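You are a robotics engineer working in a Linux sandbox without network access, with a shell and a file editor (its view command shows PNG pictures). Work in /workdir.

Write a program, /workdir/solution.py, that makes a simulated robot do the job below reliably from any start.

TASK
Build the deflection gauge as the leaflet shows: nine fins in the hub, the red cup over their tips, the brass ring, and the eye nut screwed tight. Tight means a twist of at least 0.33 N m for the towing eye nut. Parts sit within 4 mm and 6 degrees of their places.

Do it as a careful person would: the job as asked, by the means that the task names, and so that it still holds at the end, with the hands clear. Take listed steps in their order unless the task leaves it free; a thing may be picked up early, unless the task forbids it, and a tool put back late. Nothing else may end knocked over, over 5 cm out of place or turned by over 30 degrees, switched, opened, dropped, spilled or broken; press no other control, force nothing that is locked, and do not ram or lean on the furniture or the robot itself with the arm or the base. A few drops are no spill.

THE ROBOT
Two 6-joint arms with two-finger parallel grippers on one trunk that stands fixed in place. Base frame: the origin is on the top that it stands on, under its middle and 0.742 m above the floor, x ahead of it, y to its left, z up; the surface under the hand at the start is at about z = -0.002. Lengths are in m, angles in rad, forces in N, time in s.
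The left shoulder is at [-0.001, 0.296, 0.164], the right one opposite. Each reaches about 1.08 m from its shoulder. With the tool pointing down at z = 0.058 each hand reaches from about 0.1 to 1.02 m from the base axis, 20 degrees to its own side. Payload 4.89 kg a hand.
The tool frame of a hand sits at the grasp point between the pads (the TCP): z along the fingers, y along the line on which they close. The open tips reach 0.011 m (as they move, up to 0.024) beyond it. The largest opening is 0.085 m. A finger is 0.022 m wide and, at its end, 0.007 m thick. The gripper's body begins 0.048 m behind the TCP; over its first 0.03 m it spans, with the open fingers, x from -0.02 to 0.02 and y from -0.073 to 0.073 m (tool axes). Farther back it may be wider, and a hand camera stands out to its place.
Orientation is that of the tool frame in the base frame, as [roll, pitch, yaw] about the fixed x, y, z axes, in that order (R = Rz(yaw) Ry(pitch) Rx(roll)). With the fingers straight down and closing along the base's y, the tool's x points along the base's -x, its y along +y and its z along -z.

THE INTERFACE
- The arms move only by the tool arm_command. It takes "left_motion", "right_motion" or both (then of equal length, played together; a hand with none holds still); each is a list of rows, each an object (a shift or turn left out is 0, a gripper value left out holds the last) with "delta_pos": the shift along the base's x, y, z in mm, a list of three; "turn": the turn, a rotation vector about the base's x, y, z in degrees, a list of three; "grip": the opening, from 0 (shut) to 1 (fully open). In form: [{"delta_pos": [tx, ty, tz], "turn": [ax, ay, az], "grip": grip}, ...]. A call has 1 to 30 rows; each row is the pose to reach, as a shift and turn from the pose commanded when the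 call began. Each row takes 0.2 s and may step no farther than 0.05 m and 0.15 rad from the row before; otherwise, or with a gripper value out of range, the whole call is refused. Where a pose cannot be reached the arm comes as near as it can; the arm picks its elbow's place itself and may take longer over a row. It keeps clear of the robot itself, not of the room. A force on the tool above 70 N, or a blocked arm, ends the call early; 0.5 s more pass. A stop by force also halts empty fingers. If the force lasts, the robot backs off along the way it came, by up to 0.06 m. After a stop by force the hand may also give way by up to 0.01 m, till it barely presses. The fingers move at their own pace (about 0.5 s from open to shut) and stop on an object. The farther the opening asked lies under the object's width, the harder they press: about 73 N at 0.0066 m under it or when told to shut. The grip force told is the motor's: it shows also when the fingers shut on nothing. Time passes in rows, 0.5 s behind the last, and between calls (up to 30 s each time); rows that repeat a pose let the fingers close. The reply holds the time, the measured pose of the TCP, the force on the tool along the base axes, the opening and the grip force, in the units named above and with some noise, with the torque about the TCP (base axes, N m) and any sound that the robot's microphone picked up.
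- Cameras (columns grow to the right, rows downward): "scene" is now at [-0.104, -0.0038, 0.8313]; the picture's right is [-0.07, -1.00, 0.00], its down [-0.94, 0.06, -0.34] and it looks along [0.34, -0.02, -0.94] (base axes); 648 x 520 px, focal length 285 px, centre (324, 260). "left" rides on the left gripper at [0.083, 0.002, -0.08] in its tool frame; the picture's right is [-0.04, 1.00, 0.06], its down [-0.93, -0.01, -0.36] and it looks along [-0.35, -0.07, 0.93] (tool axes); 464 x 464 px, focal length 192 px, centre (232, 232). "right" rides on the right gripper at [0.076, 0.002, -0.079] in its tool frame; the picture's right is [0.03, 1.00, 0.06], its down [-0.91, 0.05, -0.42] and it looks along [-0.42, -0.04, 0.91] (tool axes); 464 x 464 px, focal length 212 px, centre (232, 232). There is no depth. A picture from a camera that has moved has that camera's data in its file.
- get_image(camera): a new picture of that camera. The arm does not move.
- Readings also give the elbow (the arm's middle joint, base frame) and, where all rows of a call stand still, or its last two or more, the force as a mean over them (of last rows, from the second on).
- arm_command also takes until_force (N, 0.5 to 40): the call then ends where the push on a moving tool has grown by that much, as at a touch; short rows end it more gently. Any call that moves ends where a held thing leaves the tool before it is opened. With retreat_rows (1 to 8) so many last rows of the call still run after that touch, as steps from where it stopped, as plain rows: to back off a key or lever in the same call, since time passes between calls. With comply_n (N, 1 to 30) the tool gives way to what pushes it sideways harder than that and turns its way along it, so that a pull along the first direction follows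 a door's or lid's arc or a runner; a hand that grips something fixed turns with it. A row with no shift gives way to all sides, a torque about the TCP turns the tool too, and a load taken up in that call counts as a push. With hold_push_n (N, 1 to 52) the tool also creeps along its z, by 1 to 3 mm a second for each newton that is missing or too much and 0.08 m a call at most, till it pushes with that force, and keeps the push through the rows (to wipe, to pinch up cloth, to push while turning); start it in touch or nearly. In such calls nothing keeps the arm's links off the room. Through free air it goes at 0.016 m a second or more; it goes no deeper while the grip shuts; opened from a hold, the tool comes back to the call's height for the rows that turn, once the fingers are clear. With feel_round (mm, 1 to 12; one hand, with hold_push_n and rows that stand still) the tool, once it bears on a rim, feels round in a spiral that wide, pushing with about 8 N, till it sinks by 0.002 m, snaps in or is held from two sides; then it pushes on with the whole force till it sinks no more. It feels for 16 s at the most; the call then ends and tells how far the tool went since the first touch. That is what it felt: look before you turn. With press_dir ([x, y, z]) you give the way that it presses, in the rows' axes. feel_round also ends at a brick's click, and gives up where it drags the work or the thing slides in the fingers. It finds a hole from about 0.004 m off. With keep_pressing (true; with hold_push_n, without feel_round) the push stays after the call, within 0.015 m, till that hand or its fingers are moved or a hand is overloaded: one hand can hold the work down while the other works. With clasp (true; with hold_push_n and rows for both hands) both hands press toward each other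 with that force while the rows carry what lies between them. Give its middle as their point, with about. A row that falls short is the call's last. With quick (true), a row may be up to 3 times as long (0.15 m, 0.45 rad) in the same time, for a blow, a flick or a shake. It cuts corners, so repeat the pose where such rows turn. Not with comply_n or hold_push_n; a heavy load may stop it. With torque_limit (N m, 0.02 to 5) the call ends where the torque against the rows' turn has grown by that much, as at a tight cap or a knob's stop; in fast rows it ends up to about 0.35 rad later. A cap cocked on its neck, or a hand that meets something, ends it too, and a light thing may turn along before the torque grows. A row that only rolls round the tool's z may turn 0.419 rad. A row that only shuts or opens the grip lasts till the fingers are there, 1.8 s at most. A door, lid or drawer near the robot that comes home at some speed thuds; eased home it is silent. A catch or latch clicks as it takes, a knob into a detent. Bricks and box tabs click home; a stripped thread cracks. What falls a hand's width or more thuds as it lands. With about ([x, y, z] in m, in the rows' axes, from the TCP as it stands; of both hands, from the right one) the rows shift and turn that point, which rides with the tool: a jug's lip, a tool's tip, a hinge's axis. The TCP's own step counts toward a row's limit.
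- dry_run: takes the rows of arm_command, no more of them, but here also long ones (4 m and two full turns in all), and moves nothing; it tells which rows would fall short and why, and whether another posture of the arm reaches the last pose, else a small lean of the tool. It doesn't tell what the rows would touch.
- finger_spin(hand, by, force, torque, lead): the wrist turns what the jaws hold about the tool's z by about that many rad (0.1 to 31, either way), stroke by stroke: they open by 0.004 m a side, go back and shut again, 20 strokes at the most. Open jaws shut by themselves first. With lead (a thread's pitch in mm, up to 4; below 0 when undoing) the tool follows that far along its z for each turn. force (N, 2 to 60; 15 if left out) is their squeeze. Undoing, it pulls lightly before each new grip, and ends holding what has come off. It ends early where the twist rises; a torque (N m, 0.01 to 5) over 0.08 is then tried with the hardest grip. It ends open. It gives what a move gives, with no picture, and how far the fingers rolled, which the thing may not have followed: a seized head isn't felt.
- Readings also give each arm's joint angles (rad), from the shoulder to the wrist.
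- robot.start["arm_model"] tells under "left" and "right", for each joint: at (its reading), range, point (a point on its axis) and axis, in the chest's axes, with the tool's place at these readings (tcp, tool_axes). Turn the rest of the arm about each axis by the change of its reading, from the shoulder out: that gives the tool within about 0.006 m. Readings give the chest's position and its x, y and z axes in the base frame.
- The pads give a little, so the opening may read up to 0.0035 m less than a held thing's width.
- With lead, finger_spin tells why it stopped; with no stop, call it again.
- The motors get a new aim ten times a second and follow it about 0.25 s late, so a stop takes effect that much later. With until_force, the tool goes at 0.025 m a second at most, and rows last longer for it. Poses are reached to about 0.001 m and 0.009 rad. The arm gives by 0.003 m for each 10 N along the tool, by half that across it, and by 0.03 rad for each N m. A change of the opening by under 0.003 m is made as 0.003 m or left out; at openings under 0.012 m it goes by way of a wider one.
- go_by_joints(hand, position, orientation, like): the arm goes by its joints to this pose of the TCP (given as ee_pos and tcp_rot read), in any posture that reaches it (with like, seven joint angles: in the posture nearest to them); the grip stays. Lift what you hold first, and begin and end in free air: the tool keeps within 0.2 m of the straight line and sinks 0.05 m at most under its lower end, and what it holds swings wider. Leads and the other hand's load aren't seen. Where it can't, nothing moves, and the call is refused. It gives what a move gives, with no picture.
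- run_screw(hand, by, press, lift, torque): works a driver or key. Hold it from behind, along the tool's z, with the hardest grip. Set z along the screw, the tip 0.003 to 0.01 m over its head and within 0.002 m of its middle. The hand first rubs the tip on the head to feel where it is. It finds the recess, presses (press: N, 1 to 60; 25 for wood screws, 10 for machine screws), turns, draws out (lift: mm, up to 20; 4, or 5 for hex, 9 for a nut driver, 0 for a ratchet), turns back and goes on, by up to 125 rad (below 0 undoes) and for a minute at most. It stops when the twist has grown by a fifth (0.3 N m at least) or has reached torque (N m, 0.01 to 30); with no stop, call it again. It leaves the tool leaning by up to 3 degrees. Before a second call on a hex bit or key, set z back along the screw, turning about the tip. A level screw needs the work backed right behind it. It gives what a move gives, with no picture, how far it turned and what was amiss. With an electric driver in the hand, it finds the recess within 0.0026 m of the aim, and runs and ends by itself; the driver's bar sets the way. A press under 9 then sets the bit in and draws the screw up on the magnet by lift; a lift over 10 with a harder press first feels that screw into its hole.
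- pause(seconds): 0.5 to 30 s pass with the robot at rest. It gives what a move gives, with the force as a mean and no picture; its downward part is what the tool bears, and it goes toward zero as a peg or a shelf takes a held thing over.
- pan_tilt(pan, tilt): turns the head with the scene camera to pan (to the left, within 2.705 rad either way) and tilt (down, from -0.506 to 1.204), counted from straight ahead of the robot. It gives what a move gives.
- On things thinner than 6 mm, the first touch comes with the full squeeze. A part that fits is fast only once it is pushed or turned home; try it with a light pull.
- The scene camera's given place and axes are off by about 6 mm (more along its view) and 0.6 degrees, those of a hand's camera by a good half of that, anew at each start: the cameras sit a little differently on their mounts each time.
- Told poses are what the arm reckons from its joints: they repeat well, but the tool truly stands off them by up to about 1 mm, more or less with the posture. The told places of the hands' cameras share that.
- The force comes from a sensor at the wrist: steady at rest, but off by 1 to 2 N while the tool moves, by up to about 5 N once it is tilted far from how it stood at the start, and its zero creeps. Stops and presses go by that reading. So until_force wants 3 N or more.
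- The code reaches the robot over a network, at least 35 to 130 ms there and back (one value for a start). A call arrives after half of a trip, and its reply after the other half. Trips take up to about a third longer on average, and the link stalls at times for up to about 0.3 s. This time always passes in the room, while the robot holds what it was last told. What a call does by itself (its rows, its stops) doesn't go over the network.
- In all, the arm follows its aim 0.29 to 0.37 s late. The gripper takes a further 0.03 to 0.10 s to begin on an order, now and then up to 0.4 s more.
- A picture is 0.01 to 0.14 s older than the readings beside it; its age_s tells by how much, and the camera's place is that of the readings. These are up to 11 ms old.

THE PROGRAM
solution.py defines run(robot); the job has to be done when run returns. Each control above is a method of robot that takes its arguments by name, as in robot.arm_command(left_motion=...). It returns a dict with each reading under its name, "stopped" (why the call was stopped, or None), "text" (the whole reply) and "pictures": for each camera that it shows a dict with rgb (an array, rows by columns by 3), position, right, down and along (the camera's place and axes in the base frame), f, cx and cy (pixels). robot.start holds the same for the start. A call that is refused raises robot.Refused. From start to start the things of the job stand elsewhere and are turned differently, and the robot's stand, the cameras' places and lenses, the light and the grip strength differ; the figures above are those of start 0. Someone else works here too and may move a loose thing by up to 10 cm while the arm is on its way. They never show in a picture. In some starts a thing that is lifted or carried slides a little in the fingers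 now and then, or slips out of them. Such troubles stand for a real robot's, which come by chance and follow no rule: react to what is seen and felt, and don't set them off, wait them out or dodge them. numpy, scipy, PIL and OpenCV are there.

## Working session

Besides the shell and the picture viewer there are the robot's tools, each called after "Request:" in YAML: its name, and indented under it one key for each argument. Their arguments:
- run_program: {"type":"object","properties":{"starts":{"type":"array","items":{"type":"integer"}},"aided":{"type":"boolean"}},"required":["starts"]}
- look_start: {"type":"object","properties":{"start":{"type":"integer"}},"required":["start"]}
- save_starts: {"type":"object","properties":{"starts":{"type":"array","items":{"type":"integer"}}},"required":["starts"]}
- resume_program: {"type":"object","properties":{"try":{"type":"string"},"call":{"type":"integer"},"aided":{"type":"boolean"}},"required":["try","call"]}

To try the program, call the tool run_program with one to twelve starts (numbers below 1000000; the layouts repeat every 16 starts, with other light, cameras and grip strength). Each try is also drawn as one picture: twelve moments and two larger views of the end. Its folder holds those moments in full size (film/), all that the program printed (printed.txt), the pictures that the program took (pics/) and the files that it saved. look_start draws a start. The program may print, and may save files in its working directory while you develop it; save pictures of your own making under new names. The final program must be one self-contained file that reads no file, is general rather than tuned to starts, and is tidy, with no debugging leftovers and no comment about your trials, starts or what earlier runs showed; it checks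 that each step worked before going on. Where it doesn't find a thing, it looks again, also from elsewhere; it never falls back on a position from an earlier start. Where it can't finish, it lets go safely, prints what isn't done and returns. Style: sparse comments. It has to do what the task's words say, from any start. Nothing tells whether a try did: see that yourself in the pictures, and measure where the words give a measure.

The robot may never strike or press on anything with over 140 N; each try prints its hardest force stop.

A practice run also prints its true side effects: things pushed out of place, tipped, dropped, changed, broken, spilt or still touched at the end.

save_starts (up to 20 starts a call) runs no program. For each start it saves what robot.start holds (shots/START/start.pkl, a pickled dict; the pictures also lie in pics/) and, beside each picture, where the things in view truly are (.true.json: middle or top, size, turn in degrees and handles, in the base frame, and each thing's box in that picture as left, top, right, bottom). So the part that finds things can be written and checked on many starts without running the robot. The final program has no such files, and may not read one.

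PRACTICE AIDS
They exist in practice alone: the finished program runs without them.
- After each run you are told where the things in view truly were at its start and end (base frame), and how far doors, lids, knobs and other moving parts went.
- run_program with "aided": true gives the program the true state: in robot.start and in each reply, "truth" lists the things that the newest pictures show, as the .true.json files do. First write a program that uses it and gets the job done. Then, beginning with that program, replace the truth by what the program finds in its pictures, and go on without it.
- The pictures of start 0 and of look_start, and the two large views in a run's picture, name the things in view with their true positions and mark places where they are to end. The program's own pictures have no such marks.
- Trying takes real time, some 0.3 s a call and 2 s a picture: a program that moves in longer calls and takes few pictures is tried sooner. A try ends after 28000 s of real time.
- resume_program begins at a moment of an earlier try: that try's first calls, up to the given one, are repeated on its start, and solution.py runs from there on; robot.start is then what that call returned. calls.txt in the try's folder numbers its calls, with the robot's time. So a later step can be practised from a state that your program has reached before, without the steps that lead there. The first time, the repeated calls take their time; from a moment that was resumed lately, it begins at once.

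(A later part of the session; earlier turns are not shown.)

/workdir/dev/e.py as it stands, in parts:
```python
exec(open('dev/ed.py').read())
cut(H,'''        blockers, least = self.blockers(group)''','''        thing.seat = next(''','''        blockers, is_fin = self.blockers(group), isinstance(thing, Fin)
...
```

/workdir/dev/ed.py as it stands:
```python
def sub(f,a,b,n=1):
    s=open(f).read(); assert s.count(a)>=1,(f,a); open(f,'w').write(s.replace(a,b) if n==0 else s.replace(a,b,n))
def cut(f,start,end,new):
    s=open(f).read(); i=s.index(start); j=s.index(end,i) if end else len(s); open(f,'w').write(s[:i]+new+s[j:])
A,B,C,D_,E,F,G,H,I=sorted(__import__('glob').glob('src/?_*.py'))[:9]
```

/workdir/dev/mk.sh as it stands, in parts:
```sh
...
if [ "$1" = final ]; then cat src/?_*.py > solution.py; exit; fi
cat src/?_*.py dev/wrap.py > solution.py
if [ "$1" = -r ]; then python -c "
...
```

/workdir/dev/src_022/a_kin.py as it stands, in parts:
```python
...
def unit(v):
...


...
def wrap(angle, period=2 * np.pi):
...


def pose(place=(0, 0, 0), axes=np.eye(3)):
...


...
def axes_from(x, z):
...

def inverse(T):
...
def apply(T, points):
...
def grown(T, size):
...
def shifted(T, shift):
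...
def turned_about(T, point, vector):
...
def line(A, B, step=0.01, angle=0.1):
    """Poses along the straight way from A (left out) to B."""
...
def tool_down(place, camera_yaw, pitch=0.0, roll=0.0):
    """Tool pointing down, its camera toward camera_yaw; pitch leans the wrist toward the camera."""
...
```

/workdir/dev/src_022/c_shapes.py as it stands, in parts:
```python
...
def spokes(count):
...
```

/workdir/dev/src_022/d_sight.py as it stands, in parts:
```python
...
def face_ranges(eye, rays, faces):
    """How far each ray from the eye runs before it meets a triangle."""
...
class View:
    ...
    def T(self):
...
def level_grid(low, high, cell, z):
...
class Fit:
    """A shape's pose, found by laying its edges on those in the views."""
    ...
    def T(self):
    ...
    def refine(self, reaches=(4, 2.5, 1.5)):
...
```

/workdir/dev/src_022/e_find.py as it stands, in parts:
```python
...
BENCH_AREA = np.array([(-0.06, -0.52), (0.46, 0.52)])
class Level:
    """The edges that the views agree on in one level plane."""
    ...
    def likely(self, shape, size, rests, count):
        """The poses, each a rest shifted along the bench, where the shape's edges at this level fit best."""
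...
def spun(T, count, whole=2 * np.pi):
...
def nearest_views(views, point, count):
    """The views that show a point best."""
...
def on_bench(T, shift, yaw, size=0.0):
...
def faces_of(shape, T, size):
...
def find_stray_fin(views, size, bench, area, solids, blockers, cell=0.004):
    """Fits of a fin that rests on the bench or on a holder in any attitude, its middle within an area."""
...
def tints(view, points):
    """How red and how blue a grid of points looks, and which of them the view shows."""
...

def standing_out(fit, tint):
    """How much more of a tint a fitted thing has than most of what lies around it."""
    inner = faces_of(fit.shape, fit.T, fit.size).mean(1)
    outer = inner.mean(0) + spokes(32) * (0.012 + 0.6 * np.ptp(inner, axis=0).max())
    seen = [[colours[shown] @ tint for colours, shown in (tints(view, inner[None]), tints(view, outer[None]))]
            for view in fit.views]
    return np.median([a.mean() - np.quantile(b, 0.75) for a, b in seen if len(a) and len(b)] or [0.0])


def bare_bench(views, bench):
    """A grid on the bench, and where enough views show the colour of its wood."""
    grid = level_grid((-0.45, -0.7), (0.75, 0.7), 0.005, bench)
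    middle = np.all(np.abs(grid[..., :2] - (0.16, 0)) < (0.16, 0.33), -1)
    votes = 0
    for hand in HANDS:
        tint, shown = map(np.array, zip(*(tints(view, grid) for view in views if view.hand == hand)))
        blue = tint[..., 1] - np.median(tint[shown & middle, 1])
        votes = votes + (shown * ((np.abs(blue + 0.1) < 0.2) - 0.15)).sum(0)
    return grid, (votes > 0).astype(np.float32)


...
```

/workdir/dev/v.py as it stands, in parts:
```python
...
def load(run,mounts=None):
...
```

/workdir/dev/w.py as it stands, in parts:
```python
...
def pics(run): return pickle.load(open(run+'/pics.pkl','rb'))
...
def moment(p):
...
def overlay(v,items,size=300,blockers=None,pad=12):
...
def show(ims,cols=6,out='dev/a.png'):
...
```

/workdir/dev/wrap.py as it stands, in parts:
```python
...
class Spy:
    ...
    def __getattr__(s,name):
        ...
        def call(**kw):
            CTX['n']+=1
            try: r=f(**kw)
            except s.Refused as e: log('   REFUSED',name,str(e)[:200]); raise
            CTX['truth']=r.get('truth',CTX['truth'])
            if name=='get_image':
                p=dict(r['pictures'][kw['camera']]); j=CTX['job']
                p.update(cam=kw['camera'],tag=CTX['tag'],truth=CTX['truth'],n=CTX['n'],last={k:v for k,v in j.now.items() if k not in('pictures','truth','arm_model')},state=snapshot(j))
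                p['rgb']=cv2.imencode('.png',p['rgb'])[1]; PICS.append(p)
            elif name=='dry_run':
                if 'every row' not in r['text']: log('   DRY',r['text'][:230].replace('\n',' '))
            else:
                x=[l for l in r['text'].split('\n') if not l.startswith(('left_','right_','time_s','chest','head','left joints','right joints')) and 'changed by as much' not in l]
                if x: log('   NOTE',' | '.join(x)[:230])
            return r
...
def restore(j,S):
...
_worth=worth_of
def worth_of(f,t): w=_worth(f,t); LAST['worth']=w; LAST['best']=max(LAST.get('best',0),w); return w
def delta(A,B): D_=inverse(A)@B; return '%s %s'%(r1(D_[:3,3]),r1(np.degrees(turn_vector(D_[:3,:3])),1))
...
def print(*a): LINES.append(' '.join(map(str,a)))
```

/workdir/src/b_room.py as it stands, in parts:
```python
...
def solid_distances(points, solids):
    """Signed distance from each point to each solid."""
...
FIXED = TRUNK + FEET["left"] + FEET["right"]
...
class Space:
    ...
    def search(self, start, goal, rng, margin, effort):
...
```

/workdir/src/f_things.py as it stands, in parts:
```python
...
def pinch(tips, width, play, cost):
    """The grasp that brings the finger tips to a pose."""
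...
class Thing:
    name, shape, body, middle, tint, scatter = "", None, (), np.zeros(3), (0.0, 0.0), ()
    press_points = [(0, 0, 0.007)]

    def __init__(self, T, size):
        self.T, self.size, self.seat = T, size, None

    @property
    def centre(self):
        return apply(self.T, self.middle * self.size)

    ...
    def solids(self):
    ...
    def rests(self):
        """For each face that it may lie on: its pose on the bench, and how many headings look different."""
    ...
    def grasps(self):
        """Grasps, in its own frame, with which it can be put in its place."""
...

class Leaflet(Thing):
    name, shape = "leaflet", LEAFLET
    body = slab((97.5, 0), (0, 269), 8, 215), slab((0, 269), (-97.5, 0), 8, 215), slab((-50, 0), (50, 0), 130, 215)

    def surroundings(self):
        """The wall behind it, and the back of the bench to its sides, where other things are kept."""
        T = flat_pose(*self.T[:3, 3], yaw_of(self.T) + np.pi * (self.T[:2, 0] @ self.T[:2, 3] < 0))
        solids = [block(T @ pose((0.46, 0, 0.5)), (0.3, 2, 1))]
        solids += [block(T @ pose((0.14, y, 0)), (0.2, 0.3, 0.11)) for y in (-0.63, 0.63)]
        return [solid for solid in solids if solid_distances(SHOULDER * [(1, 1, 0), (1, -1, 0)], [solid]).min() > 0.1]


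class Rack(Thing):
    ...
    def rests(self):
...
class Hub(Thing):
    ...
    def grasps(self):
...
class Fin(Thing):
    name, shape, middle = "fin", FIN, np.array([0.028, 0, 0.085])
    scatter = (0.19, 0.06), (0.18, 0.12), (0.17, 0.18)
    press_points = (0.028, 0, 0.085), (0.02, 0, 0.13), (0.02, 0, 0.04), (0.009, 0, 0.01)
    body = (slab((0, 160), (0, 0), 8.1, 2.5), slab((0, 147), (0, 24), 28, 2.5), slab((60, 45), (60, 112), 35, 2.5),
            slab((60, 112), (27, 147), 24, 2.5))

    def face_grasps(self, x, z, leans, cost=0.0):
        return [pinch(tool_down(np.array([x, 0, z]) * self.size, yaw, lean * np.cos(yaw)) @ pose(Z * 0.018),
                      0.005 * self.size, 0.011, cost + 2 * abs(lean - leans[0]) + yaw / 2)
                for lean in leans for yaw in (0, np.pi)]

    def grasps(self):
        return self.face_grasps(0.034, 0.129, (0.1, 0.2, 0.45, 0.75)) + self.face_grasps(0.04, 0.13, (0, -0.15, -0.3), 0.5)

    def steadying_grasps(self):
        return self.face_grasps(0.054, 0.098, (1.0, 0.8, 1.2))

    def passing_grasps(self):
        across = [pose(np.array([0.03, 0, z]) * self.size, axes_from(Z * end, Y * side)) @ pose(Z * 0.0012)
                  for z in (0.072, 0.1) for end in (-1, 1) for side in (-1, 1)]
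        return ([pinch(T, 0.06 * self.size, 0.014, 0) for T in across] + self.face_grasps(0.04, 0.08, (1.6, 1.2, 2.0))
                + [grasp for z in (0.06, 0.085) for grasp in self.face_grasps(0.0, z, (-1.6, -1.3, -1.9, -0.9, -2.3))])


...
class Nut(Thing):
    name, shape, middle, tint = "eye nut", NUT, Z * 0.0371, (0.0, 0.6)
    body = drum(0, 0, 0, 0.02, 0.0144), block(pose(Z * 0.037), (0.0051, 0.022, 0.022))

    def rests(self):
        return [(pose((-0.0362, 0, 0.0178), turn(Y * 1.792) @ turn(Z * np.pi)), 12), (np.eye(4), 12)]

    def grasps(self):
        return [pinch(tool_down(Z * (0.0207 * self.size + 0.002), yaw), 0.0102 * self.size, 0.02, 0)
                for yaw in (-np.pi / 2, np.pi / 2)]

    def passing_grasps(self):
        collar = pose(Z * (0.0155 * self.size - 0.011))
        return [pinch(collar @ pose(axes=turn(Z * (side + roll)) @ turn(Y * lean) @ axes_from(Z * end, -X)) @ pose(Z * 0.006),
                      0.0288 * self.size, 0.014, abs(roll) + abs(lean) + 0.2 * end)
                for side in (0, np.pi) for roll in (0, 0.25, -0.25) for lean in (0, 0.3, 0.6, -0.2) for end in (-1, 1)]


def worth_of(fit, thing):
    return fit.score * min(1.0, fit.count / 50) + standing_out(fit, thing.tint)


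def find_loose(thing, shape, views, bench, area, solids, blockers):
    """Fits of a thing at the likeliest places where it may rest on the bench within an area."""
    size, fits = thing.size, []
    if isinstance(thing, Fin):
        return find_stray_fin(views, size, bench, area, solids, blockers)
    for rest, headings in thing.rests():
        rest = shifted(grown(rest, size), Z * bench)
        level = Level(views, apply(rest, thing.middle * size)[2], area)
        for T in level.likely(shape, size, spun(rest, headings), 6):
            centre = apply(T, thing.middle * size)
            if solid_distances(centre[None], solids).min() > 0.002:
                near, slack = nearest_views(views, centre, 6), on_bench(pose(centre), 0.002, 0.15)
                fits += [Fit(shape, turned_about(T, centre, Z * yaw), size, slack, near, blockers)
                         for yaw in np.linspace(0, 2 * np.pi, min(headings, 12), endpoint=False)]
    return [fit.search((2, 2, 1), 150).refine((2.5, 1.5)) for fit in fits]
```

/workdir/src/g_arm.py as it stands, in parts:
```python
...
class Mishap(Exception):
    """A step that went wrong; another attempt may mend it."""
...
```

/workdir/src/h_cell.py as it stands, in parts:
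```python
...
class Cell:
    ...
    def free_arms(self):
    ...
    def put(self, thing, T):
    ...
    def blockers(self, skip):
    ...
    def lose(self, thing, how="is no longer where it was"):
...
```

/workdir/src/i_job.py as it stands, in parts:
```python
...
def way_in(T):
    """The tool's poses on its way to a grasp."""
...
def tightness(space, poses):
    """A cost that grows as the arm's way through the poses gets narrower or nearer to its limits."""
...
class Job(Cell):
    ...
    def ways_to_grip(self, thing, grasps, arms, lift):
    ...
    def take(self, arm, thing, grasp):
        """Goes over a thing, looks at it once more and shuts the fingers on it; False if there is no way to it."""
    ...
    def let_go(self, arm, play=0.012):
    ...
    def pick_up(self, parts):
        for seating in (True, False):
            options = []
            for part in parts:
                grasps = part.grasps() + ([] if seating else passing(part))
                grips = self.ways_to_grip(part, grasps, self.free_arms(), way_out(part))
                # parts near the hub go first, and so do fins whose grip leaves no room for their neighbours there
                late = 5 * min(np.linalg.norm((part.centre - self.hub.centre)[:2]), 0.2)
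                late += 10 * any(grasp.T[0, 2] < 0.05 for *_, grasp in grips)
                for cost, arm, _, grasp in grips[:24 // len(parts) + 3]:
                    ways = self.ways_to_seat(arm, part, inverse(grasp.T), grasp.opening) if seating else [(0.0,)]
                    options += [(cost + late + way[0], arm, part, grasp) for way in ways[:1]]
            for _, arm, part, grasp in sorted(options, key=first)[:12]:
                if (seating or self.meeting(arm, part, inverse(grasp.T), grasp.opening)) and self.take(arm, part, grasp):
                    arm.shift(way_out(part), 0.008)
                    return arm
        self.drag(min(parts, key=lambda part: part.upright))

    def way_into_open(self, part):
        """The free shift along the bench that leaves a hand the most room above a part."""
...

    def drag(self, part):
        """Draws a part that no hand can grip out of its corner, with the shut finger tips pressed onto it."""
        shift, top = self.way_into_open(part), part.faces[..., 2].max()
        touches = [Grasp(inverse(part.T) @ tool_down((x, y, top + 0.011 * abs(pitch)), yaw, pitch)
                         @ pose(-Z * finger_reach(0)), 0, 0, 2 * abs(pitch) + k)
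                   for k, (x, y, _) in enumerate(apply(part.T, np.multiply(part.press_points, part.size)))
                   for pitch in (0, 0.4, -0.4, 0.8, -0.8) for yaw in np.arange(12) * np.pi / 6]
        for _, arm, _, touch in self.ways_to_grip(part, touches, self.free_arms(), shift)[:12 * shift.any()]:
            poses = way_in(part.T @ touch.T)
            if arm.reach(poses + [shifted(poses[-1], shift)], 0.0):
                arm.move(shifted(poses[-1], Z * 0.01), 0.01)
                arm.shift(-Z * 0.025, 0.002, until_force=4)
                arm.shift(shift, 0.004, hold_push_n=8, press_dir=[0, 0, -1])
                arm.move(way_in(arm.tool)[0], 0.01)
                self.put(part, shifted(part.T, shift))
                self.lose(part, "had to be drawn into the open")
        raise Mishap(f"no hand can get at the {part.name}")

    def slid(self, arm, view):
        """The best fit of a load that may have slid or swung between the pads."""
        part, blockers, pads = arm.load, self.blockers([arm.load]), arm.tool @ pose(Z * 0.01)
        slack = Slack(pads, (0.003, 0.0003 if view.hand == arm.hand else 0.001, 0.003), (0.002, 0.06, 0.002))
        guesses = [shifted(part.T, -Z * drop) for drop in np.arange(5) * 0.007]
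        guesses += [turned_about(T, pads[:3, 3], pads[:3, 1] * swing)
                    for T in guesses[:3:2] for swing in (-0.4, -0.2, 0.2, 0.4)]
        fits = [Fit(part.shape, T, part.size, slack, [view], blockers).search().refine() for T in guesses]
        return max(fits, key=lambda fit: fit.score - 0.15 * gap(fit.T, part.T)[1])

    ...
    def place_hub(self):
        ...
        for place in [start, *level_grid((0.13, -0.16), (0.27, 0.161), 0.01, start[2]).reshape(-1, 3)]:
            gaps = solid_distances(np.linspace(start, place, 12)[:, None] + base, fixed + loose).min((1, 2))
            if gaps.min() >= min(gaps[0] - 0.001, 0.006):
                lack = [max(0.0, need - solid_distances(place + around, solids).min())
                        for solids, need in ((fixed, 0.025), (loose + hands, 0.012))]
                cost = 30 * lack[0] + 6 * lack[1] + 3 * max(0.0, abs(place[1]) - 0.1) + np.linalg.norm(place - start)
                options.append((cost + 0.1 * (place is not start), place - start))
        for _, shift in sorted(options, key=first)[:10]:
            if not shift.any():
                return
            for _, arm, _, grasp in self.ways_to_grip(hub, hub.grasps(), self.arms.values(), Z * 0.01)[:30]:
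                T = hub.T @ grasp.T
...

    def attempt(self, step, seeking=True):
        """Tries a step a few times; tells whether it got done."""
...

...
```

View /workdir/dev/a.png

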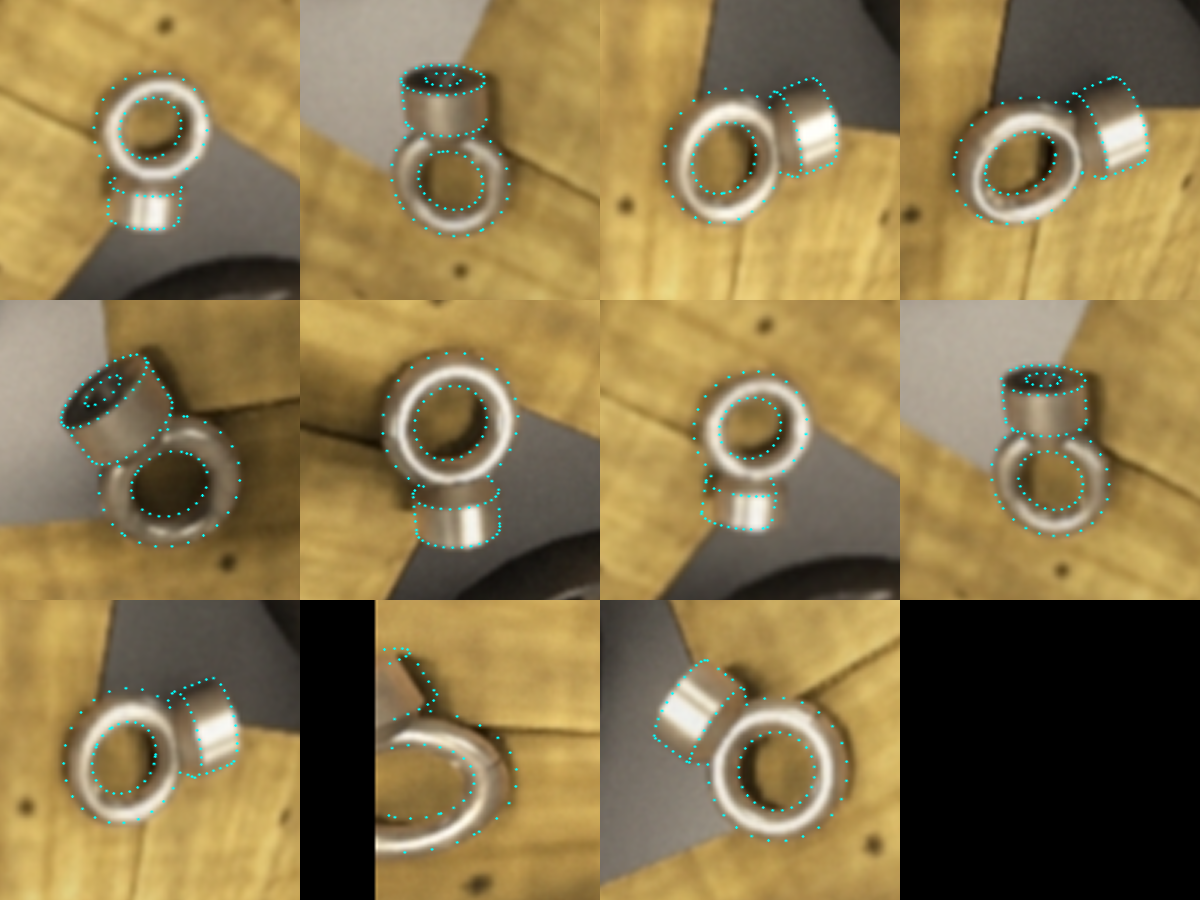

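```bash
cd /workdir && export OMP_NUM_THREADS=1 OPENBLAS_NUM_THREADS=1 && cat > dev/t5.py <<'EOF'
exec(open('dev/w.py').read())
def so(fit,tint,q):
    inner = faces_of(fit.shape, fit.T, fit.size).mean(1)
    outer = inner.mean(0) + spokes(32) * (0.012 + 0.6 * np.ptp(inner, axis=0).max())
    seen = [[colours[shown] @ tint for colours, shown in (tints(view, inner[None]), tints(view, outer[None]))] for view in fit.views]
    return np.median([a.mean() - np.quantile(b, q) for a, b in seen if len(a) and len(b)] or [0.0])
for r in eval("sorted(glob.glob('runs/02[02]_*'))[%s]"%sys.argv[1]):
    P=pics(r); S=pickle.load(open(r+'/state.pkl','rb')); st=S[sorted(S)[1]][1]
    V=[]
    for p in P:
        if p['n']<=sorted(S)[1]: p['state']=st; j,v=moment(p); V.append(v)
    out=r[5:]
    for t in (j.cup,j.ring,j.nut):
        fits=find_loose(t,t.shape,V,j.bench,BENCH_AREA,j.solids([t])+FIXED,j.blockers([t]))
        for true in (True,False):
            F=[f for f in fits if (np.linalg.norm(apply(f.T,t.middle*t.size)-t.centre)<.02)==true]
            if F: f=max(F,key=lambda f:f.score*min(1,f.count/50)+max(0,so(f,t.tint,.5))); out+=' %s%.2f(%5.2f %5.2f)'%('|' if true else '',f.score*min(1,f.count/50),so(f,t.tint,.75),so(f,t.tint,.5))
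    print(out,flush=True)
EOF
python dev/t5.py 0::2 > dev/f0.txt 2>&1 & python dev/t5.py 1::2 > dev/f1.txt 2>&1; wait; cat dev/f0.txt dev/f1.txt
```

```text
020_start0 |0.59( 0.30  0.30) 0.23( 0.02  0.02) |0.68( 0.13  0.14) 0.18(-0.04 -0.03) |0.36( 0.20  0.21) 0.22( 0.07  0.08)
020_start13 |0.70( 0.18  0.19) 0.22(-0.00  0.00) |0.55( 0.13  0.13) 0.21(-0.01  0.01) |0.42( 0.13  0.14) 0.35(-0.02 -0.02)
020_start4 |0.62( 0.22  0.22) 0.25(-0.03 -0.03) |0.76(-0.05 -0.05) 0.21( 0.00  0.01) |0.45( 0.21  0.22) 0.14( 0.25  0.29)
022_start20 |0.50( 0.23  0.23) 0.26(-0.00 -0.00) |0.72(-0.00  0.01) 0.17(-0.00  0.02) |0.41( 0.21  0.22) 0.13( 0.29  0.33)
022_start23 |0.70( 0.29  0.29) 0.18( 0.01  0.03) |0.65( 0.11  0.13) 0.16(-0.12 -0.11) |0.35( 0.09  0.10) 0.14( 0.20  0.22)
022_start25 |0.66( 0.26  0.26) 0.23(-0.02  0.00) |0.48( 0.10  0.11) 0.48(-0.09 -0.07) 0.39(-0.04  0.17)
022_start27 |0.73( 0.25  0.26) 0.33(-0.01  0.01) |0.52( 0.03  0.04) 0.15(-0.02  0.02) |0.35( 0.17  0.20) 0.27(-0.01  0.18)
022_start30 |0.71( 0.28  0.28) 0.22( 0.01  0.02) |0.66( 0.14  0.14) 0.21(-0.00  0.00) |0.34( 0.15  0.16) 0.36( 0.09  0.10)
020_start1 |0.68( 0.26  0.27) 0.17( 0.01  0.01) |0.62( 0.13  0.13) 0.18( 0.00  0.02) |0.45( 0.17  0.18) 0.17(-0.01  0.22)
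020_start3 |0.74( 0.22  0.22) 0.20( 0.01  0.02) |0.65( 0.10  0.10) 0.20(-0.02  0.01) |0.37( 0.10  0.11) 0.31(-0.00  0.06)
020_start7 |0.43( 0.20  0.20) 0.19(-0.05  0.00) |0.66( 0.12  0.13) 0.16(-0.00  0.01) |0.31( 0.14  0.15) 0.14( 0.23  0.25)
022_start22 |0.71( 0.22  0.23) 0.22( 0.02  0.02) |0.64( 0.03  0.04) 0.24(-0.00  0.01) |0.37( 0.29  0.31) 0.25( 0.03  0.41)
022_start24 |0.69( 0.22  0.23) 0.28(-0.02  0.00) |0.72( 0.09  0.10) 0.21( 0.00  0.01) |0.38( 0.14  0.16) 0.39(-0.01  0.19)
022_start26 |0.75( 0.31  0.32) 0.21(-0.01 -0.01) |0.56( 0.14  0.15) 0.22(-0.11 -0.10) |0.44( 0.07  0.10) 0.22( 0.02  0.21)
022_start29 |0.56( 0.12  0.13) 0.22(-0.01 -0.01) |0.64( 0.04  0.05) 0.16(-0.08 -0.08) |0.40( 0.11  0.12) 0.41(-0.05 -0.04)
022_start31 |0.70( 0.31  0.31) 0.38( 0.01  0.01) |0.69( 0.05  0.06) 0.17(-0.01  0.01) |0.41( 0.15  0.17) 0.35(-0.01  0.12)
```

```bash
cd /workdir && export OMP_NUM_THREADS=1 OPENBLAS_NUM_THREADS=1 && cat > dev/t5.py <<'EOF'
exec(open('dev/w.py').read())
def so(fit,tint):
    faces=faces_of(fit.shape,fit.T,fit.size); middle=(faces.min((0,1))+faces.max((0,1)))/2; out=[]
    for view in fit.views:
        grid=middle+level_grid((-.045,-.045),(.045,.045),.002,0)@axes_from(view.T[:3,0],middle-view.eye).T
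        tint_,shown=tints(view,grid)
        mask=np.float32(face_ranges(view.eye,unit(grid-view.eye).reshape(-1,3),faces)<9).reshape(shown.shape)
        w=(mask-cv2.GaussianBlur(mask,(0,0),2))*shown
        if w.max()>0 and w.min()<0: out.append(np.average(tint_@tint,weights=np.maximum(w,0))-np.average(tint_@tint,weights=np.maximum(-w,0)))
    return np.median(out or [0])
ims=[]
for r in eval("sorted(glob.glob('runs/02[02]_*'))[%s]"%sys.argv[1]):
    P=pics(r); S=pickle.load(open(r+'/state.pkl','rb')); st=S[sorted(S)[1]][1]
    V=[]
    for p in P:
        if p['n']<=sorted(S)[1]: p['state']=st; j,v=moment(p); V.append(v)
    out=r[5:]
    if 'start25' in r: restore(j,S[sorted(S)[2]][1])
    for t in (j.nut,):
        fits=find_loose(t,t.shape,V,j.bench,BENCH_AREA,j.solids([t])+FIXED,j.blockers([t]))
        for f in fits: f.so=so(f,t.tint); f.s=f.score*min(1,f.count/50)
        for true,key in ((True,lambda f:f.s+f.so),(False,lambda f:f.s+f.so),(False,lambda f:f.so)):
            F=[f for f in fits if (np.linalg.norm(apply(f.T,t.middle*t.size)-t.centre)<.02)==true]
            if F: 
                f=max(F,key=key); out+=' | %.2f %3d (%5.2f %5.2f) d %.3f'%(f.s,f.count,standing_out(f,t.tint),f.so,np.linalg.norm(apply(f.T,t.middle*t.size)-t.centre))
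                im=overlay(f.views[0],[(t.shape,f.T,t.size)],150); ims.append(np.zeros((150,150,3),np.uint8) if im is None else im)
    print(out,flush=True)
show(ims,6,'dev/a%s.png'%sys.argv[1][0])
EOF
python dev/t5.py 0::2 > dev/f0.txt 2>&1 & python dev/t5.py 1::2 > dev/f1.txt 2>&1; wait; cat dev/f0.txt dev/f1.txt; python -c "
import cv2,numpy as np
cv2.imwrite('dev/a.png',np.vstack([cv2.imread('dev/a0.png'),cv2.imread('dev/a1.png')]))"
```

```text
020_start0 | 0.36 468 ( 0.20  0.15) d 0.000 | 0.22 180 ( 0.07  0.03) d 0.330 | 0.22 180 ( 0.07  0.03) d 0.330
020_start13 | 0.42 450 ( 0.13  0.11) d 0.000 | 0.35  39 (-0.02  0.01) d 0.440 | 0.19 200 (-0.00  0.02) d 0.596
020_start4 | 0.45 394 ( 0.21  0.14) d 0.000 | 0.20 360 (-0.27 -0.02) d 0.068 | 0.14 383 ( 0.25  0.04) d 0.122
022_start20 | 0.41 408 ( 0.21  0.15) d 0.000 | 0.20 301 (-0.23  0.00) d 0.504 | 0.13 364 ( 0.29  0.05) d 0.122
022_start23 | 0.35 508 ( 0.09  0.07) d 0.000 | 0.15 363 ( 0.20  0.03) d 0.338 | 0.10 382 ( 0.22  0.04) d 0.341
022_start25 | 0.40 344 (-0.04  0.10) d 0.002 | 0.37 276 (-0.09  0.01) d 0.025 | 0.08 195 ( 0.08  0.04) d 0.173
022_start27 | 0.35 402 ( 0.17  0.12) d 0.002 | 0.27 107 (-0.01  0.01) d 0.170 | 0.16 275 ( 0.06  0.05) d 0.258
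022_start30 | 0.34 407 ( 0.15  0.10) d 0.000 | 0.36 369 ( 0.09  0.01) d 0.028 | 0.10 279 ( 0.16  0.05) d 0.188
020_start1 | 0.45 397 ( 0.17  0.13) d 0.000 | 0.17 142 (-0.01  0.03) d 0.348 | 0.13 148 ( 0.02  0.04) d 0.350
020_start3 | 0.37 398 ( 0.10  0.09) d 0.000 | 0.34 232 (-0.20 -0.02) d 0.535 | 0.16 250 (-0.02  0.03) d 0.620
020_start7 | 0.31 511 ( 0.14  0.12) d 0.000 | 0.31  38 (-0.02  0.00) d 0.391 | 0.14 418 ( 0.23  0.04) d 0.344
022_start22 | 0.37 430 ( 0.29  0.18) d 0.000 | 0.25 174 ( 0.03  0.09) d 0.277 | 0.25 174 ( 0.03  0.09) d 0.277
022_start24 | 0.38 388 ( 0.14  0.13) d 0.000 | 0.39  44 (-0.01  0.02) d 0.262 | 0.26 320 ( 0.09  0.05) d 0.027
022_start26 | 0.44 417 ( 0.07  0.05) d 0.000 | 0.22 217 ( 0.02  0.03) d 0.236 | 0.19 219 ( 0.04  0.04) d 0.237
022_start29 | 0.40 418 ( 0.11  0.09) d 0.000 | 0.41  50 (-0.05  0.00) d 0.454 | 0.12 186 ( 0.07  0.03) d 0.648
022_start31 | 0.41 423 ( 0.15  0.12) d 0.000 | 0.35 102 (-0.01 -0.00) d 0.150 | 0.18 171 ( 0.02  0.03) d 0.126
```

View /workdir/dev/a.png

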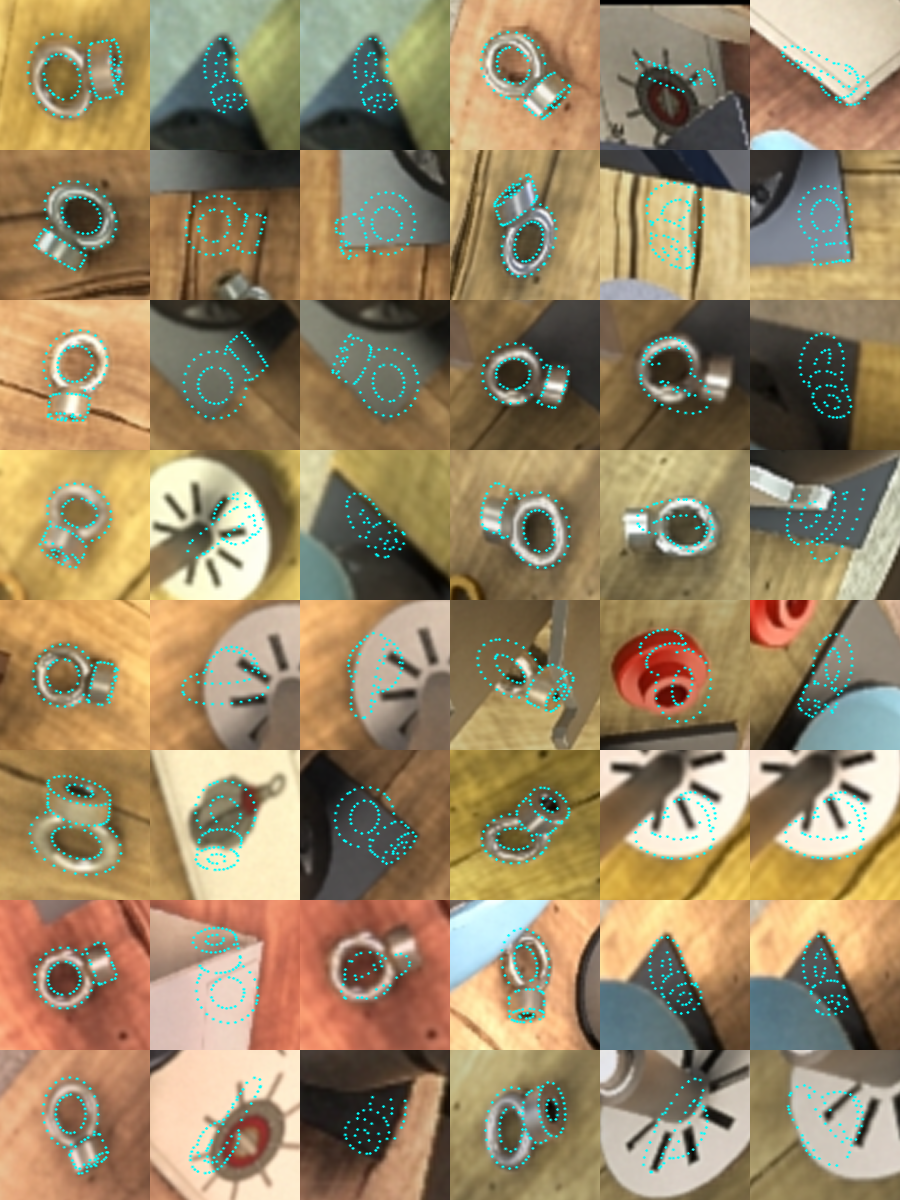

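```bash
cd /workdir && export OMP_NUM_THREADS=1 OPENBLAS_NUM_THREADS=1 && cat > dev/p1.py <<'EOF'
exec(open('dev/ed.py').read())
cut(E,'def standing_out','def bare_bench','''def standing_out(fit, tint):
    """How much more of a tint there is just inside a small thing's fitted outline than just outside."""
    faces, contrasts = faces_of(fit.shape, fit.T, fit.size), []
    middle, patch = (faces.min((0, 1)) + faces.max((0, 1))) / 2, level_grid((-0.045, -0.045), (0.045, 0.045), 0.002, 0)
    for view in fit.views:
        grid = middle + patch @ axes_from(view.T[:3, 0], middle - view.eye).T
        colours, shown = tints(view, grid)
        inside = np.float32(face_ranges(view.eye, unit(grid - view.eye).reshape(-1, 3), faces) < 9).reshape(shown.shape)
        sides = np.maximum(np.multiply.outer((1, -1), (inside - cv2.GaussianBlur(inside, (0, 0), 2)) * shown), 0)
        if sides.sum((1, 2)).min() > 5:
            contrasts.append(np.subtract(*(np.average(colours @ tint, weights=side) for side in sides)))
    return np.median(contrasts or [0.0])


''')
cut(F,'def worth_of','XXXX' and None,'''def worth_of(fit, thing):
    colour = standing_out(fit, thing.tint) if thing.tint else 0.0
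    return fit.score * min(1.0, fit.count / (35 + 15 * len(fit.views))) + colour


def find_loose(thing, shape, views, bench, area, solids, blockers):
    """Fits of a thing at the likeliest places where it may rest on the bench within an area."""
    size, fits = thing.size, []
    if isinstance(thing, Fin):
        return find_stray_fin(views, size, bench, area, solids, blockers)
    for rest, headings in thing.rests():
        rest = shifted(grown(rest, size), Z * bench)
        level = Level(views, apply(rest, thing.middle * size)[2], area)
        for T in level.likely(shape, size, spun(rest, headings), 8):
            centre = apply(T, thing.middle * size)
            if solid_distances(centre[None], solids).min() > 0.002:
                near, slack = nearest_views(views, centre, 6), on_bench(pose(centre), 0.002, 0.15)
                turned = [Fit(shape, turned_about(T, centre, Z * yaw), size, slack, near, blockers)
                          for yaw in np.linspace(0, 2 * np.pi, min(headings, 12), endpoint=False)]
                fits += sorted(turned, key=lambda fit: fit.search((2, 2, 1), 150).refine((2.5, 1.5)).score)[-3:]
    return fits
''')
sub(F,'np.zeros(3), (0.0, 0.0), ()\n    press_points = [(0, 0, 0.007)]','np.zeros(3), None, ()\n    spans = ()  # where it can be pinched as it lies: middle, angle to its z axis and width')
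sub(F,'    press_points = (0.028, 0, 0.085), (0.02, 0, 0.13), (0.02, 0, 0.04), (0.009, 0, 0.01)\n','    spans = ((0.03, 0, 0.07), 0, 0.06), ((0.03, 0, 0.102), 0, 0.06), ((0.00925, 0, 0.008), 0, 0.0185)\n')
sub(F,'Z * 0.0371, (0.0, 0.6)\n','Z * 0.0371, (0.0, 1.0)\n    spans = [(Z * 0.006, 0, 0.0288), (Z * 0.03, np.pi / 2, 0.0598)] + [(Z * 0.0371, k / 2, 0.0449) for k in (-1, 0, 1)]\n')
sub(F,'''

class Leaflet(Thing):''','''
    def sliding_grasps(self):
        """Grasps that only serve to slide it along the bench, the hand leaning as need be."""
        floor, heading = self.faces[..., 2].min() + 0.0015, np.arctan2(self.T[1, 2], self.T[0, 2])
        return [pinch(inverse(self.T) @ tool_down((*apply(self.T, np.multiply(middle, self.size))[:2], floor), yaw, pitch)
                      @ pose(-X * 0.011 * np.sign(pitch)), width * self.size, 0.012, abs(pitch))
                for middle, angle, width in self.spans for yaw in (heading + angle, heading + angle + np.pi)
                for pitch in (0, 0.3, -0.3, 0.6, -0.6, 0.9, -0.9) if np.ptp(self.faces[..., 2]) < 0.035]


class Leaflet(Thing):''')
cut(I,'    def drag(self','    def slid(self','''    def carry_low(self, thing, grasps, shift, lift):
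        """Moves a thing by a shift just above the bench; False if no hand can."""
        for _, arm, _, grasp in self.ways_to_grip(thing, grasps, self.free_arms(), shift)[:30]:
            T = thing.T @ grasp.T
            onward = line(T, shifted(T, shift), 0.015) + way_in(shifted(T, shift))[::-1]
            space = arm.space(grasp.opening, [thing], alone=True)
            if tightness(space, onward) < tightness(space, [T]) + 0.7 and self.take(arm, thing, grasp):
                start = thing.T
                try:
                    arm.shift(Z * lift, 0.003)
                    arm.shift(shift, 0.005, until_force=10)
                    arm.shift(-Z * lift, 0.0015)
                finally:
                    self.put(thing, shifted(start, (thing.T - start)[:3, 3] * (1, 1, 0)))
                    self.let_go(arm, grasp.opening - grasp.width)
                return True
        return False

''')
sub(I,'''        self.drag(min(parts, key=lambda part: part.upright))
''','''        part = min(parts, key=lambda part: part.upright)
        shift = self.way_into_open(part)
        if shift.any() and self.carry_low(part, part.sliding_grasps(), shift, 0.001):
            self.lose(part, "had to be drawn into the open")
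        raise Mishap(f"no hand can get at the {part.name}")
''')
cut(I,'''            if not shift.any():
                return
            for _, arm''','    def attempt','''            if not shift.any() or self.carry_low(hub, hub.grasps(), shift, 0.011):
                return

''')
sub('dev/wrap.py',"'left joints','right joints'))","'left joints','right joints','hardest press','stops so far'))")
EOF
python dev/p1.py; grep -n "hub" runs/022_start2[3-7]/log.txt | grep -B1 -A1 "take" | cut -c1-200;  bash dev/mk.sh -r runs/022_start25 356
```

```text
runs/022_start23/log.txt:7:  37   89.8   sight hub True worth 0.78 pic 14 score 0.83 n 183 [0.3 0.4 0.1] [0.  0.  0.2] TRUE-own [-0.2  0.3 -1.2] tilt 0/0
runs/022_start23/log.txt:8:  40   96.0  take left hub True cost 0.00 [0.0912 0.1895 0.0282] w 21.2/21.0 F [0.1 1.  2.1] 63.1
runs/022_start23/log.txt:12:  58  126.8   sight hub True worth 0.80 pic 16 score 0.80 n 177 [0.6 0.2 0.1] [ 0.   0.  -0.2] TRUE-own [-0.9  0.3 -1.3] tilt 0/0
--
runs/022_start24/log.txt:7:  36   91.7   sight hub True worth 0.72 pic 14 score 0.78 n 189 [ 0.2 -0.2 -0. ] [0.  0.  0.2] TRUE-own [ 0.5  0.  -0. ] tilt 0/0
runs/022_start24/log.txt:8:  39   98.3  take right hub True cost 0.00 [ 0.1145 -0.0256  0.0277] w 19.2/18.9 F [ 0.4 -2.2  1. ] 71.9
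runs/022_start24/log.txt:12:  59  134.4   sight hub True worth 0.81 pic 16 score 0.81 n 187 [0.  0.6 0.2] [0.  0.  0.1] TRUE-own [ 0.2 -0.5 -0.3] tilt 0/0
--
runs/022_start25/log.txt:20:  76  177.3   sight hub True worth 0.68 pic 23 score 0.75 n 176 [-0.5 -0.1  0.1] [0.  0.  0.1] TRUE-own [ 0.1  0.7 -0.3] tilt 0/0
runs/022_start25/log.txt:21:  79  183.9  take left hub True cost 0.00 [ 0.1129 -0.0004  0.028 ] w 18.6/18.9 F [-1.5  4.9  1.7] 91.8
runs/022_start25/log.txt:25:  97  223.2   sight hub True worth 0.73 pic 25 score 0.73 n 189 [ 0.4 -0.6  0.1] [ 0.   0.  -0.2] TRUE-own [-0.7  0.7 -0.3] tilt 0/0
--
runs/022_start26/log.txt:7:  36   91.4   sight hub True worth 0.73 pic 14 score 0.79 n 191 [ 0.1  0.7 -0.2] [0. 0. 0.] TRUE-own [ 0.1 -1.1  0.1] tilt 0/0
runs/022_start26/log.txt:8:  39   98.3  take left hub True cost 0.00 [ 0.1261 -0.0077  0.0263] w 20.4/20.4 F [-0.6  0.1  1.4] 93.9
runs/022_start26/log.txt:12:  57  132.4   sight hub True worth 0.78 pic 16 score 0.78 n 165 [ 0.5  0.5 -0.1] [0.  0.  0.1] TRUE-own [-0.1 -0.6  0.1] tilt 0/0
--
runs/022_start27/log.txt:7:  36   88.3   sight hub True worth 0.75 pic 14 score 0.80 n 182 [ 0.1  1.  -0.2] [ 0.  0. -0.] TRUE-own [ 0.9 -1.7 -0. ] tilt 0/0
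runs/022_start27/log.txt:8:  39   94.6  take left hub True cost 0.00 [0.1488 0.0424 0.0265] w 18.8/18.7 F [-0.6  0.4  0.9] 53.8
runs/022_start27/log.txt:12:  58  133.2   sight hub True worth 0.79 pic 16 score 0.79 n 187 [-1.1 -0.3  0.3] [0.  0.  0.5] TRUE-own [ 1.3 -0.7 -0.5] tilt 0/0
```

Request:
resume_program:
  try: "022_start25"
  call: 356
  aided: true

```text
start 25: the program ran to its end; ended at 1128 s after 158 calls; force stops 0; side effects: none; picture: runs/026_start25/film.png
truly, at the start (base frame, m): gauge hub and shaft middle [0.113, 0.0, 0.096], turned 178.0 degrees; gauge fin middle [0.246, -0.368, 0.079], turned 178.0 degrees; gauge fin middle [0.247, -0.328, 0.079], turned 178.0 degrees; gauge fin middle [0.248, -0.288, 0.079], turned 178.0 degrees; gauge fin middle [0.249, -0.248, 0.079], turned 178.0 degrees; gauge fin middle [0.25, -0.207, 0.079], turned -179.0 degrees; gauge fin middle [0.198, 0.042, 0.079], turned -172.0 degrees; gauge fin middle [0.193, 0.082, 0.079], turned -172.0 degrees; gauge fin middle [0.187, 0.121, 0.079], turned -172.0 degrees; gauge fin middle [0.182, 0.161, 0.079], turned -172.0 degrees; red fin cup middle [0.011, 0.207, 0.012], turned 173.0 degrees; brass thrust ring middle [-0.022, -0.152, 0.003], turned 87.0 degrees; leaflet middle [0.481, -0.038, 0.132], turned -94.0 degrees; duct tape middle [0.581, -0.453, 0.023], turned -69.0 degrees; wooden fin holder middle [0.204, 0.103, 0.013], turned 98.0 degrees; wooden fin holder middle [0.262, -0.288, 0.013], turned 88.0 degrees
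truly, at the end (base frame, m): gauge hub and shaft middle [0.178, -0.06, 0.096], turned 177.0 degrees; gauge fin middle [0.182, -0.018, 0.079], turned 87.0 degrees; gauge fin middle [0.207, -0.03, 0.079], turned 48.0 degrees; gauge fin middle [0.219, -0.056, 0.079], turned 6.0 degrees; gauge fin middle [0.161, -0.097, 0.079], turned -114.0 degrees; gauge fin middle [0.142, -0.077, 0.079], turned -155.0 degrees; gauge fin middle [0.155, -0.026, 0.079], turned 126.0 degrees; gauge fin middle [0.138, -0.049, 0.079], turned 165.0 degrees; gauge fin middle [0.189, -0.099, 0.079], turned -75.0 degrees; gauge fin middle [0.212, -0.083, 0.079], turned -34.0 degrees; red fin cup middle [0.178, -0.06, 0.158], turned 38.0 degrees; brass thrust ring middle [0.179, -0.06, 0.177], turned 20.0 degrees; towing eye nut middle [0.178, -0.06, 0.21], turned 16.0 degrees; leaflet middle [0.481, -0.038, 0.132], turned -94.0 degrees; wooden fin holder middle [0.204, 0.104, 0.013], turned 98.0 degrees
Trouble: the eye nut had to be drawn into the open.
 506 1114.6 DONE
```

```bash
cd /workdir && cut -c1-190 runs/026_start25/log.txt | tail -n +9 | head -70; bash dev/mk.sh -r runs/022_start26 287
```

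```text
 360  714.3  take left eye nut False cost 0.75 [ 0.1483 -0.3093  0.0066] w 46.7/26.7 F [-0.6 -0.1  0.1] 0.1
 364  724.0   sight eye nut True worth 0.56 pic 0 score 0.36 n 80 [0.2 0.5 0.9] [ 3.8  0.  -0.8] TRUE-own [-1.1  0.9  0.8] tilt 103/102
 367  730.6  take left eye nut True cost 0.00 [ 0.1476 -0.3071  0.0066] w 41.4/41.6 F [-0.6 -0.1  0. ] 91.2
Trouble: the eye nut had to be drawn into the open.
 377  746.1   look left [ 0.2388 -0.2461  0.2738]
 380  750.1   look left [ 0.0931 -0.0863  0.227 ]
 383  755.4   look left [ 0.0571 -0.2493  0.2734]
 383  755.4   find eye nut True worth 0.64 [ 0.1478 -0.2478  0.0068] pic 3 TRUE-own [-1.3 -0.2  1. ] tilt 103/102
 386  762.4   look left [ 0.0859 -0.2481  0.1788]
 390  767.8   look left [ 0.2712 -0.2448  0.1408]
 390  767.8   find eye nut True worth 0.81 [ 0.1479 -0.2482  0.0066] pic 5 TRUE-own [-1.  -0.5  1. ] tilt 103/102
 394  778.3   sight eye nut True worth 0.81 pic 6 score 0.53 n 104 [0.1 0.2 0.2] [ 0.3  0.  -0.1] TRUE-own [-1.1 -0.6  0.8] tilt 103/102
 397  784.8  take left eye nut True cost -0.20 [ 0.1479 -0.2477  0.0066] w 27.0/26.7 F [-0.6 -0.3  0.4] 91.9
 404  798.8   slid pic 7 score 0.48 n 79 [ 1.   0.3 -1.4] [-0.  -0.1  0. ] TRUE-own [-0.3 -0.   0.4] tilt 28/27
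 404  798.8   hold left by left [ 1.   0.  -1.4] [ 0.  -0.1  0. ] TRUE-own [-1.2 -0.   1.8] tilt 28/28
 409  810.3   sight eye nut True worth 0.63 pic 8 score 0.43 n 60 [-1.   0.5  0.4] [0.4 0.6 0.1] TRUE-own [-0.4 -0.3  1.7] tilt 28/27
 412  816.8  take right eye nut True cost 0.00 [0.2615 0.1468 0.1642] w 9.5/9.4 F [ 1.3 -0.1  1.1] 91.7
 418  825.8   sight hub True worth 0.53 pic 9 score 0.44 n 39 [-0.1  0.1 -0. ] [ 0.   0.  -0.3] TRUE-own [-0.3  0.1  0.5] tilt 0/0
 418  825.8   slid pic 9 score 0.67 n 51 [-0.3 -1.2  1.2] [ 0.2  0.  -0. ] TRUE-own [-0.1 -0.7  1.4] tilt 1/0
 418  825.8   trim right pic 9 score 0.63 n 51 [-0.4 -0.5 -0. ] [-0.  0. -0.] TRUE-own [ 0.3 -0.2  1.4] tilt 1/0
 420  830.7   lower 11.5 stop True F [ 2.2 -2.4 -0.6] M [18.8 14.5 -0.2]
 421  837.0   roll 2.82 True h 10.8 F [-0.8 -1.6  6.1] M [0.14 0.   0.06] w 9.5
 422  843.2   roll 2.82 True h 10.0 F [1.  2.7 4.2] M [-0.38  0.27  0.05] w 9.5
 428  851.7   sight hub True worth 0.54 pic 10 score 0.45 n 80 [-1.3 -0.9  0.8] [0.  0.  0.2] TRUE-own [ 1.   1.  -0.4] tilt 0/0
 431  858.5  take left fin True cost 0.00 [ 0.2046 -0.032   0.0842] w 4.9/4.6 F [-3.1 -1.3  0.5] 88.6
 436  877.5   roll 3.14 True h 8.1 F [0.2 0.3 1.3] M [-0.05  0.    0.05] w 9.5
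 441  896.5   roll 3.14 True h 6.9 F [ 3.1 -1.6  0.7] M [-0.04 -0.02  0.06] w 9.5
 446  915.5   roll 3.14 True h 6.4 F [0.  0.1 1.6] M [-0.04  0.    0.06] w 9.5
 451  934.5   roll 3.14 True h 6.4 F [ 0.9 -0.3  4.4] M [-0.07  0.18  0.04] w 9.5
 456  953.7   roll 3.14 True h 6.2 F [ 0.7 -0.2  1. ] M [0.   0.11 0.05] w 9.1
 461  972.6   roll 3.14 True h 5.2 F [1.1 0.2 1.1] M [-0.23  0.27  0.05] w 9.5
 466  991.5   roll 3.14 True h 4.1 F [2.2 2.9 1.2] M [-0.11  0.11  0.05] w 9.5
 471 1010.3   roll 3.14 True h 3.2 F [-1.5 -5.1  1.1] M [-0.02  0.05  0.05] w 9.5
 476 1029.5   roll 3.14 True h 1.9 F [ 1.3 -6.3  1.9] M [0.08 0.09 0.04] w 9.5
 481 1049.3   roll 3.14 True h 1.0 F [ 0.7 -6.1  1.9] M [0.08 0.05 0.05] w 9.5
 486 1068.5   roll 3.14 True h 0.6 F [ 0.4 -5.3  1.9] M [0.   0.03 0.05] w 9.5
 491 1087.7   roll 3.14 True h -0.3 F [ 1.1 -5.8  2.4] M [0.03 0.12 0.04] w 9.5
 496 1100.1    NOTE stopped in row 7 (right hand): the torque grew by the amount asked; the commanded pose is now the measured one
 496 1102.0   roll 3.14 False h -0.3 F [ 1.  -0.1  1.6] M [-0.09  0.13 -0.21] w 9.5
 497 1103.4   roll 0.05 True h -0.3 F [0.5 0.  1.2] M [-0.06  0.06  0.17] w 9.5
 498 1104.8   roll 0.05 True h -0.3 F [1.2 0.1 1.1] M [-0.08  0.12  0.31] w 9.5
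 499 1106.2   roll 0.05 True h -0.3 F [ 2.2 -0.2  1.6] M [-0.02  0.27  0.41] w 9.5
 500 1107.6   roll 0.05 True h -0.3 F [ 0.  -0.5  1.1] M [ 0.   -0.05  0.39] w 9.5
 501 1109.0   roll 0.05 True h -0.3 F [ 0.8 -0.6  1.8] M [-0.05  0.15  0.44] w 9.5
 502 1110.4   roll 0.05 True h -0.3 F [0.6 0.2 1.2] M [-0.08 -0.01  0.53] w 9.5
 503 1111.8   roll 0.05 True h -0.3 F [ 0.7 -0.5  1.3] M [-0.12  0.02  0.56] w 9.5
 504 1113.2   roll 0.05 True h -0.4 F [-0.1 -0.5  1.7] M [-0.06  0.03  0.58] w 9.5
 505 1114.6   roll 0.05 True h -0.4 F [1.  0.4 1.9] M [-0.39  0.49  0.74] w 9.5
 505 1114.6 STEP seating the eye nut on the ring cpu 18
 506 1114.6   slid pic 11 score 0.68 n 54 [ 0.1 -1.   0.4] [-0.7 -0.   0. ] TRUE-own [ 0.6 -0.7  0.9] tilt 0/1
 506 1114.6   hold right by right [ 0.  -1.   0.4] [-0.7 -0.  -0. ] TRUE-own [ 0.6 -0.   0.6] tilt 0/0
 506 1114.6 DONE
```

Request:
resume_program:
  try: "022_start26"
  call: 287
  aided: true

```text
start 26: the program ran to its end; ended at 613 s after 4 calls; force stops 0; side effects: none; picture: runs/027_start26/film.png
truly, at the start (base frame, m): 
truly, at the end (base frame, m): gauge hub and shaft middle [0.19, -0.01, 0.1], turned 59.0 degrees; gauge fin middle [0.42, 0.216, -0.003], turned 119.0 degrees; gauge fin middle [0.229, -0.033, 0.082], turned -31.0 degrees; gauge fin middle [0.146, -0.002, 0.082], turned 170.0 degrees; gauge fin middle [0.191, 0.035, 0.082], turned 89.0 degrees; gauge fin middle [0.22, 0.024, 0.082], turned 49.0 degrees; gauge fin middle [0.162, 0.024, 0.082], turned 129.0 degrees; gauge fin middle [0.152, -0.032, 0.082], turned -150.0 degrees; gauge fin middle [0.206, -0.052, 0.082], turned -70.0 degrees; gauge fin middle [0.175, -0.052, 0.082], turned -110.0 degrees; red fin cup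 middle [-0.018, 0.196, 0.01], turned -56.0 degrees; brass thrust ring middle [0.081, -0.233, -0.001], turned 16.0 degrees; towing eye nut middle [0.045, -0.103, 0.004], turned -74.0 degrees; leaflet middle [0.465, -0.061, 0.13], turned -95.0 degrees; wooden fin holder middle [0.25, 0.169, 0.011], turned -98.0 degrees
 287  608.7 DONE
```

```bash
cd /workdir && cut -c1-190 runs/027_start26/log.txt | head -50
```

```text
 287  608.7 DONE
```

```bash
cd /workdir && sed -i 's/^print(.RESUME=.,base64/s=(${STEP:-s[0]},s[1])\n&/' dev/mk.sh && STEP=10 bash dev/mk.sh -r runs/022_start26 287 && tail -c 200 solution.py
```

```text
7EFY3a2eYaXsuPDwEiMIOxc4YowrkFGktEycSP4PdyXOkHtLTXF+S0bFrzTpgoRze1eCfCr6O9eCLv0uGWU511SfLw2BgwT8cp3wDUftnVyhTIae7wvHCm4HwzvmUz88EpsLDPdzCy5mp4PuyA+/epX0R3zT37S0LMmlx0NhYoLEVChXl8z+WLKyB'
CTX["n"]=287
```

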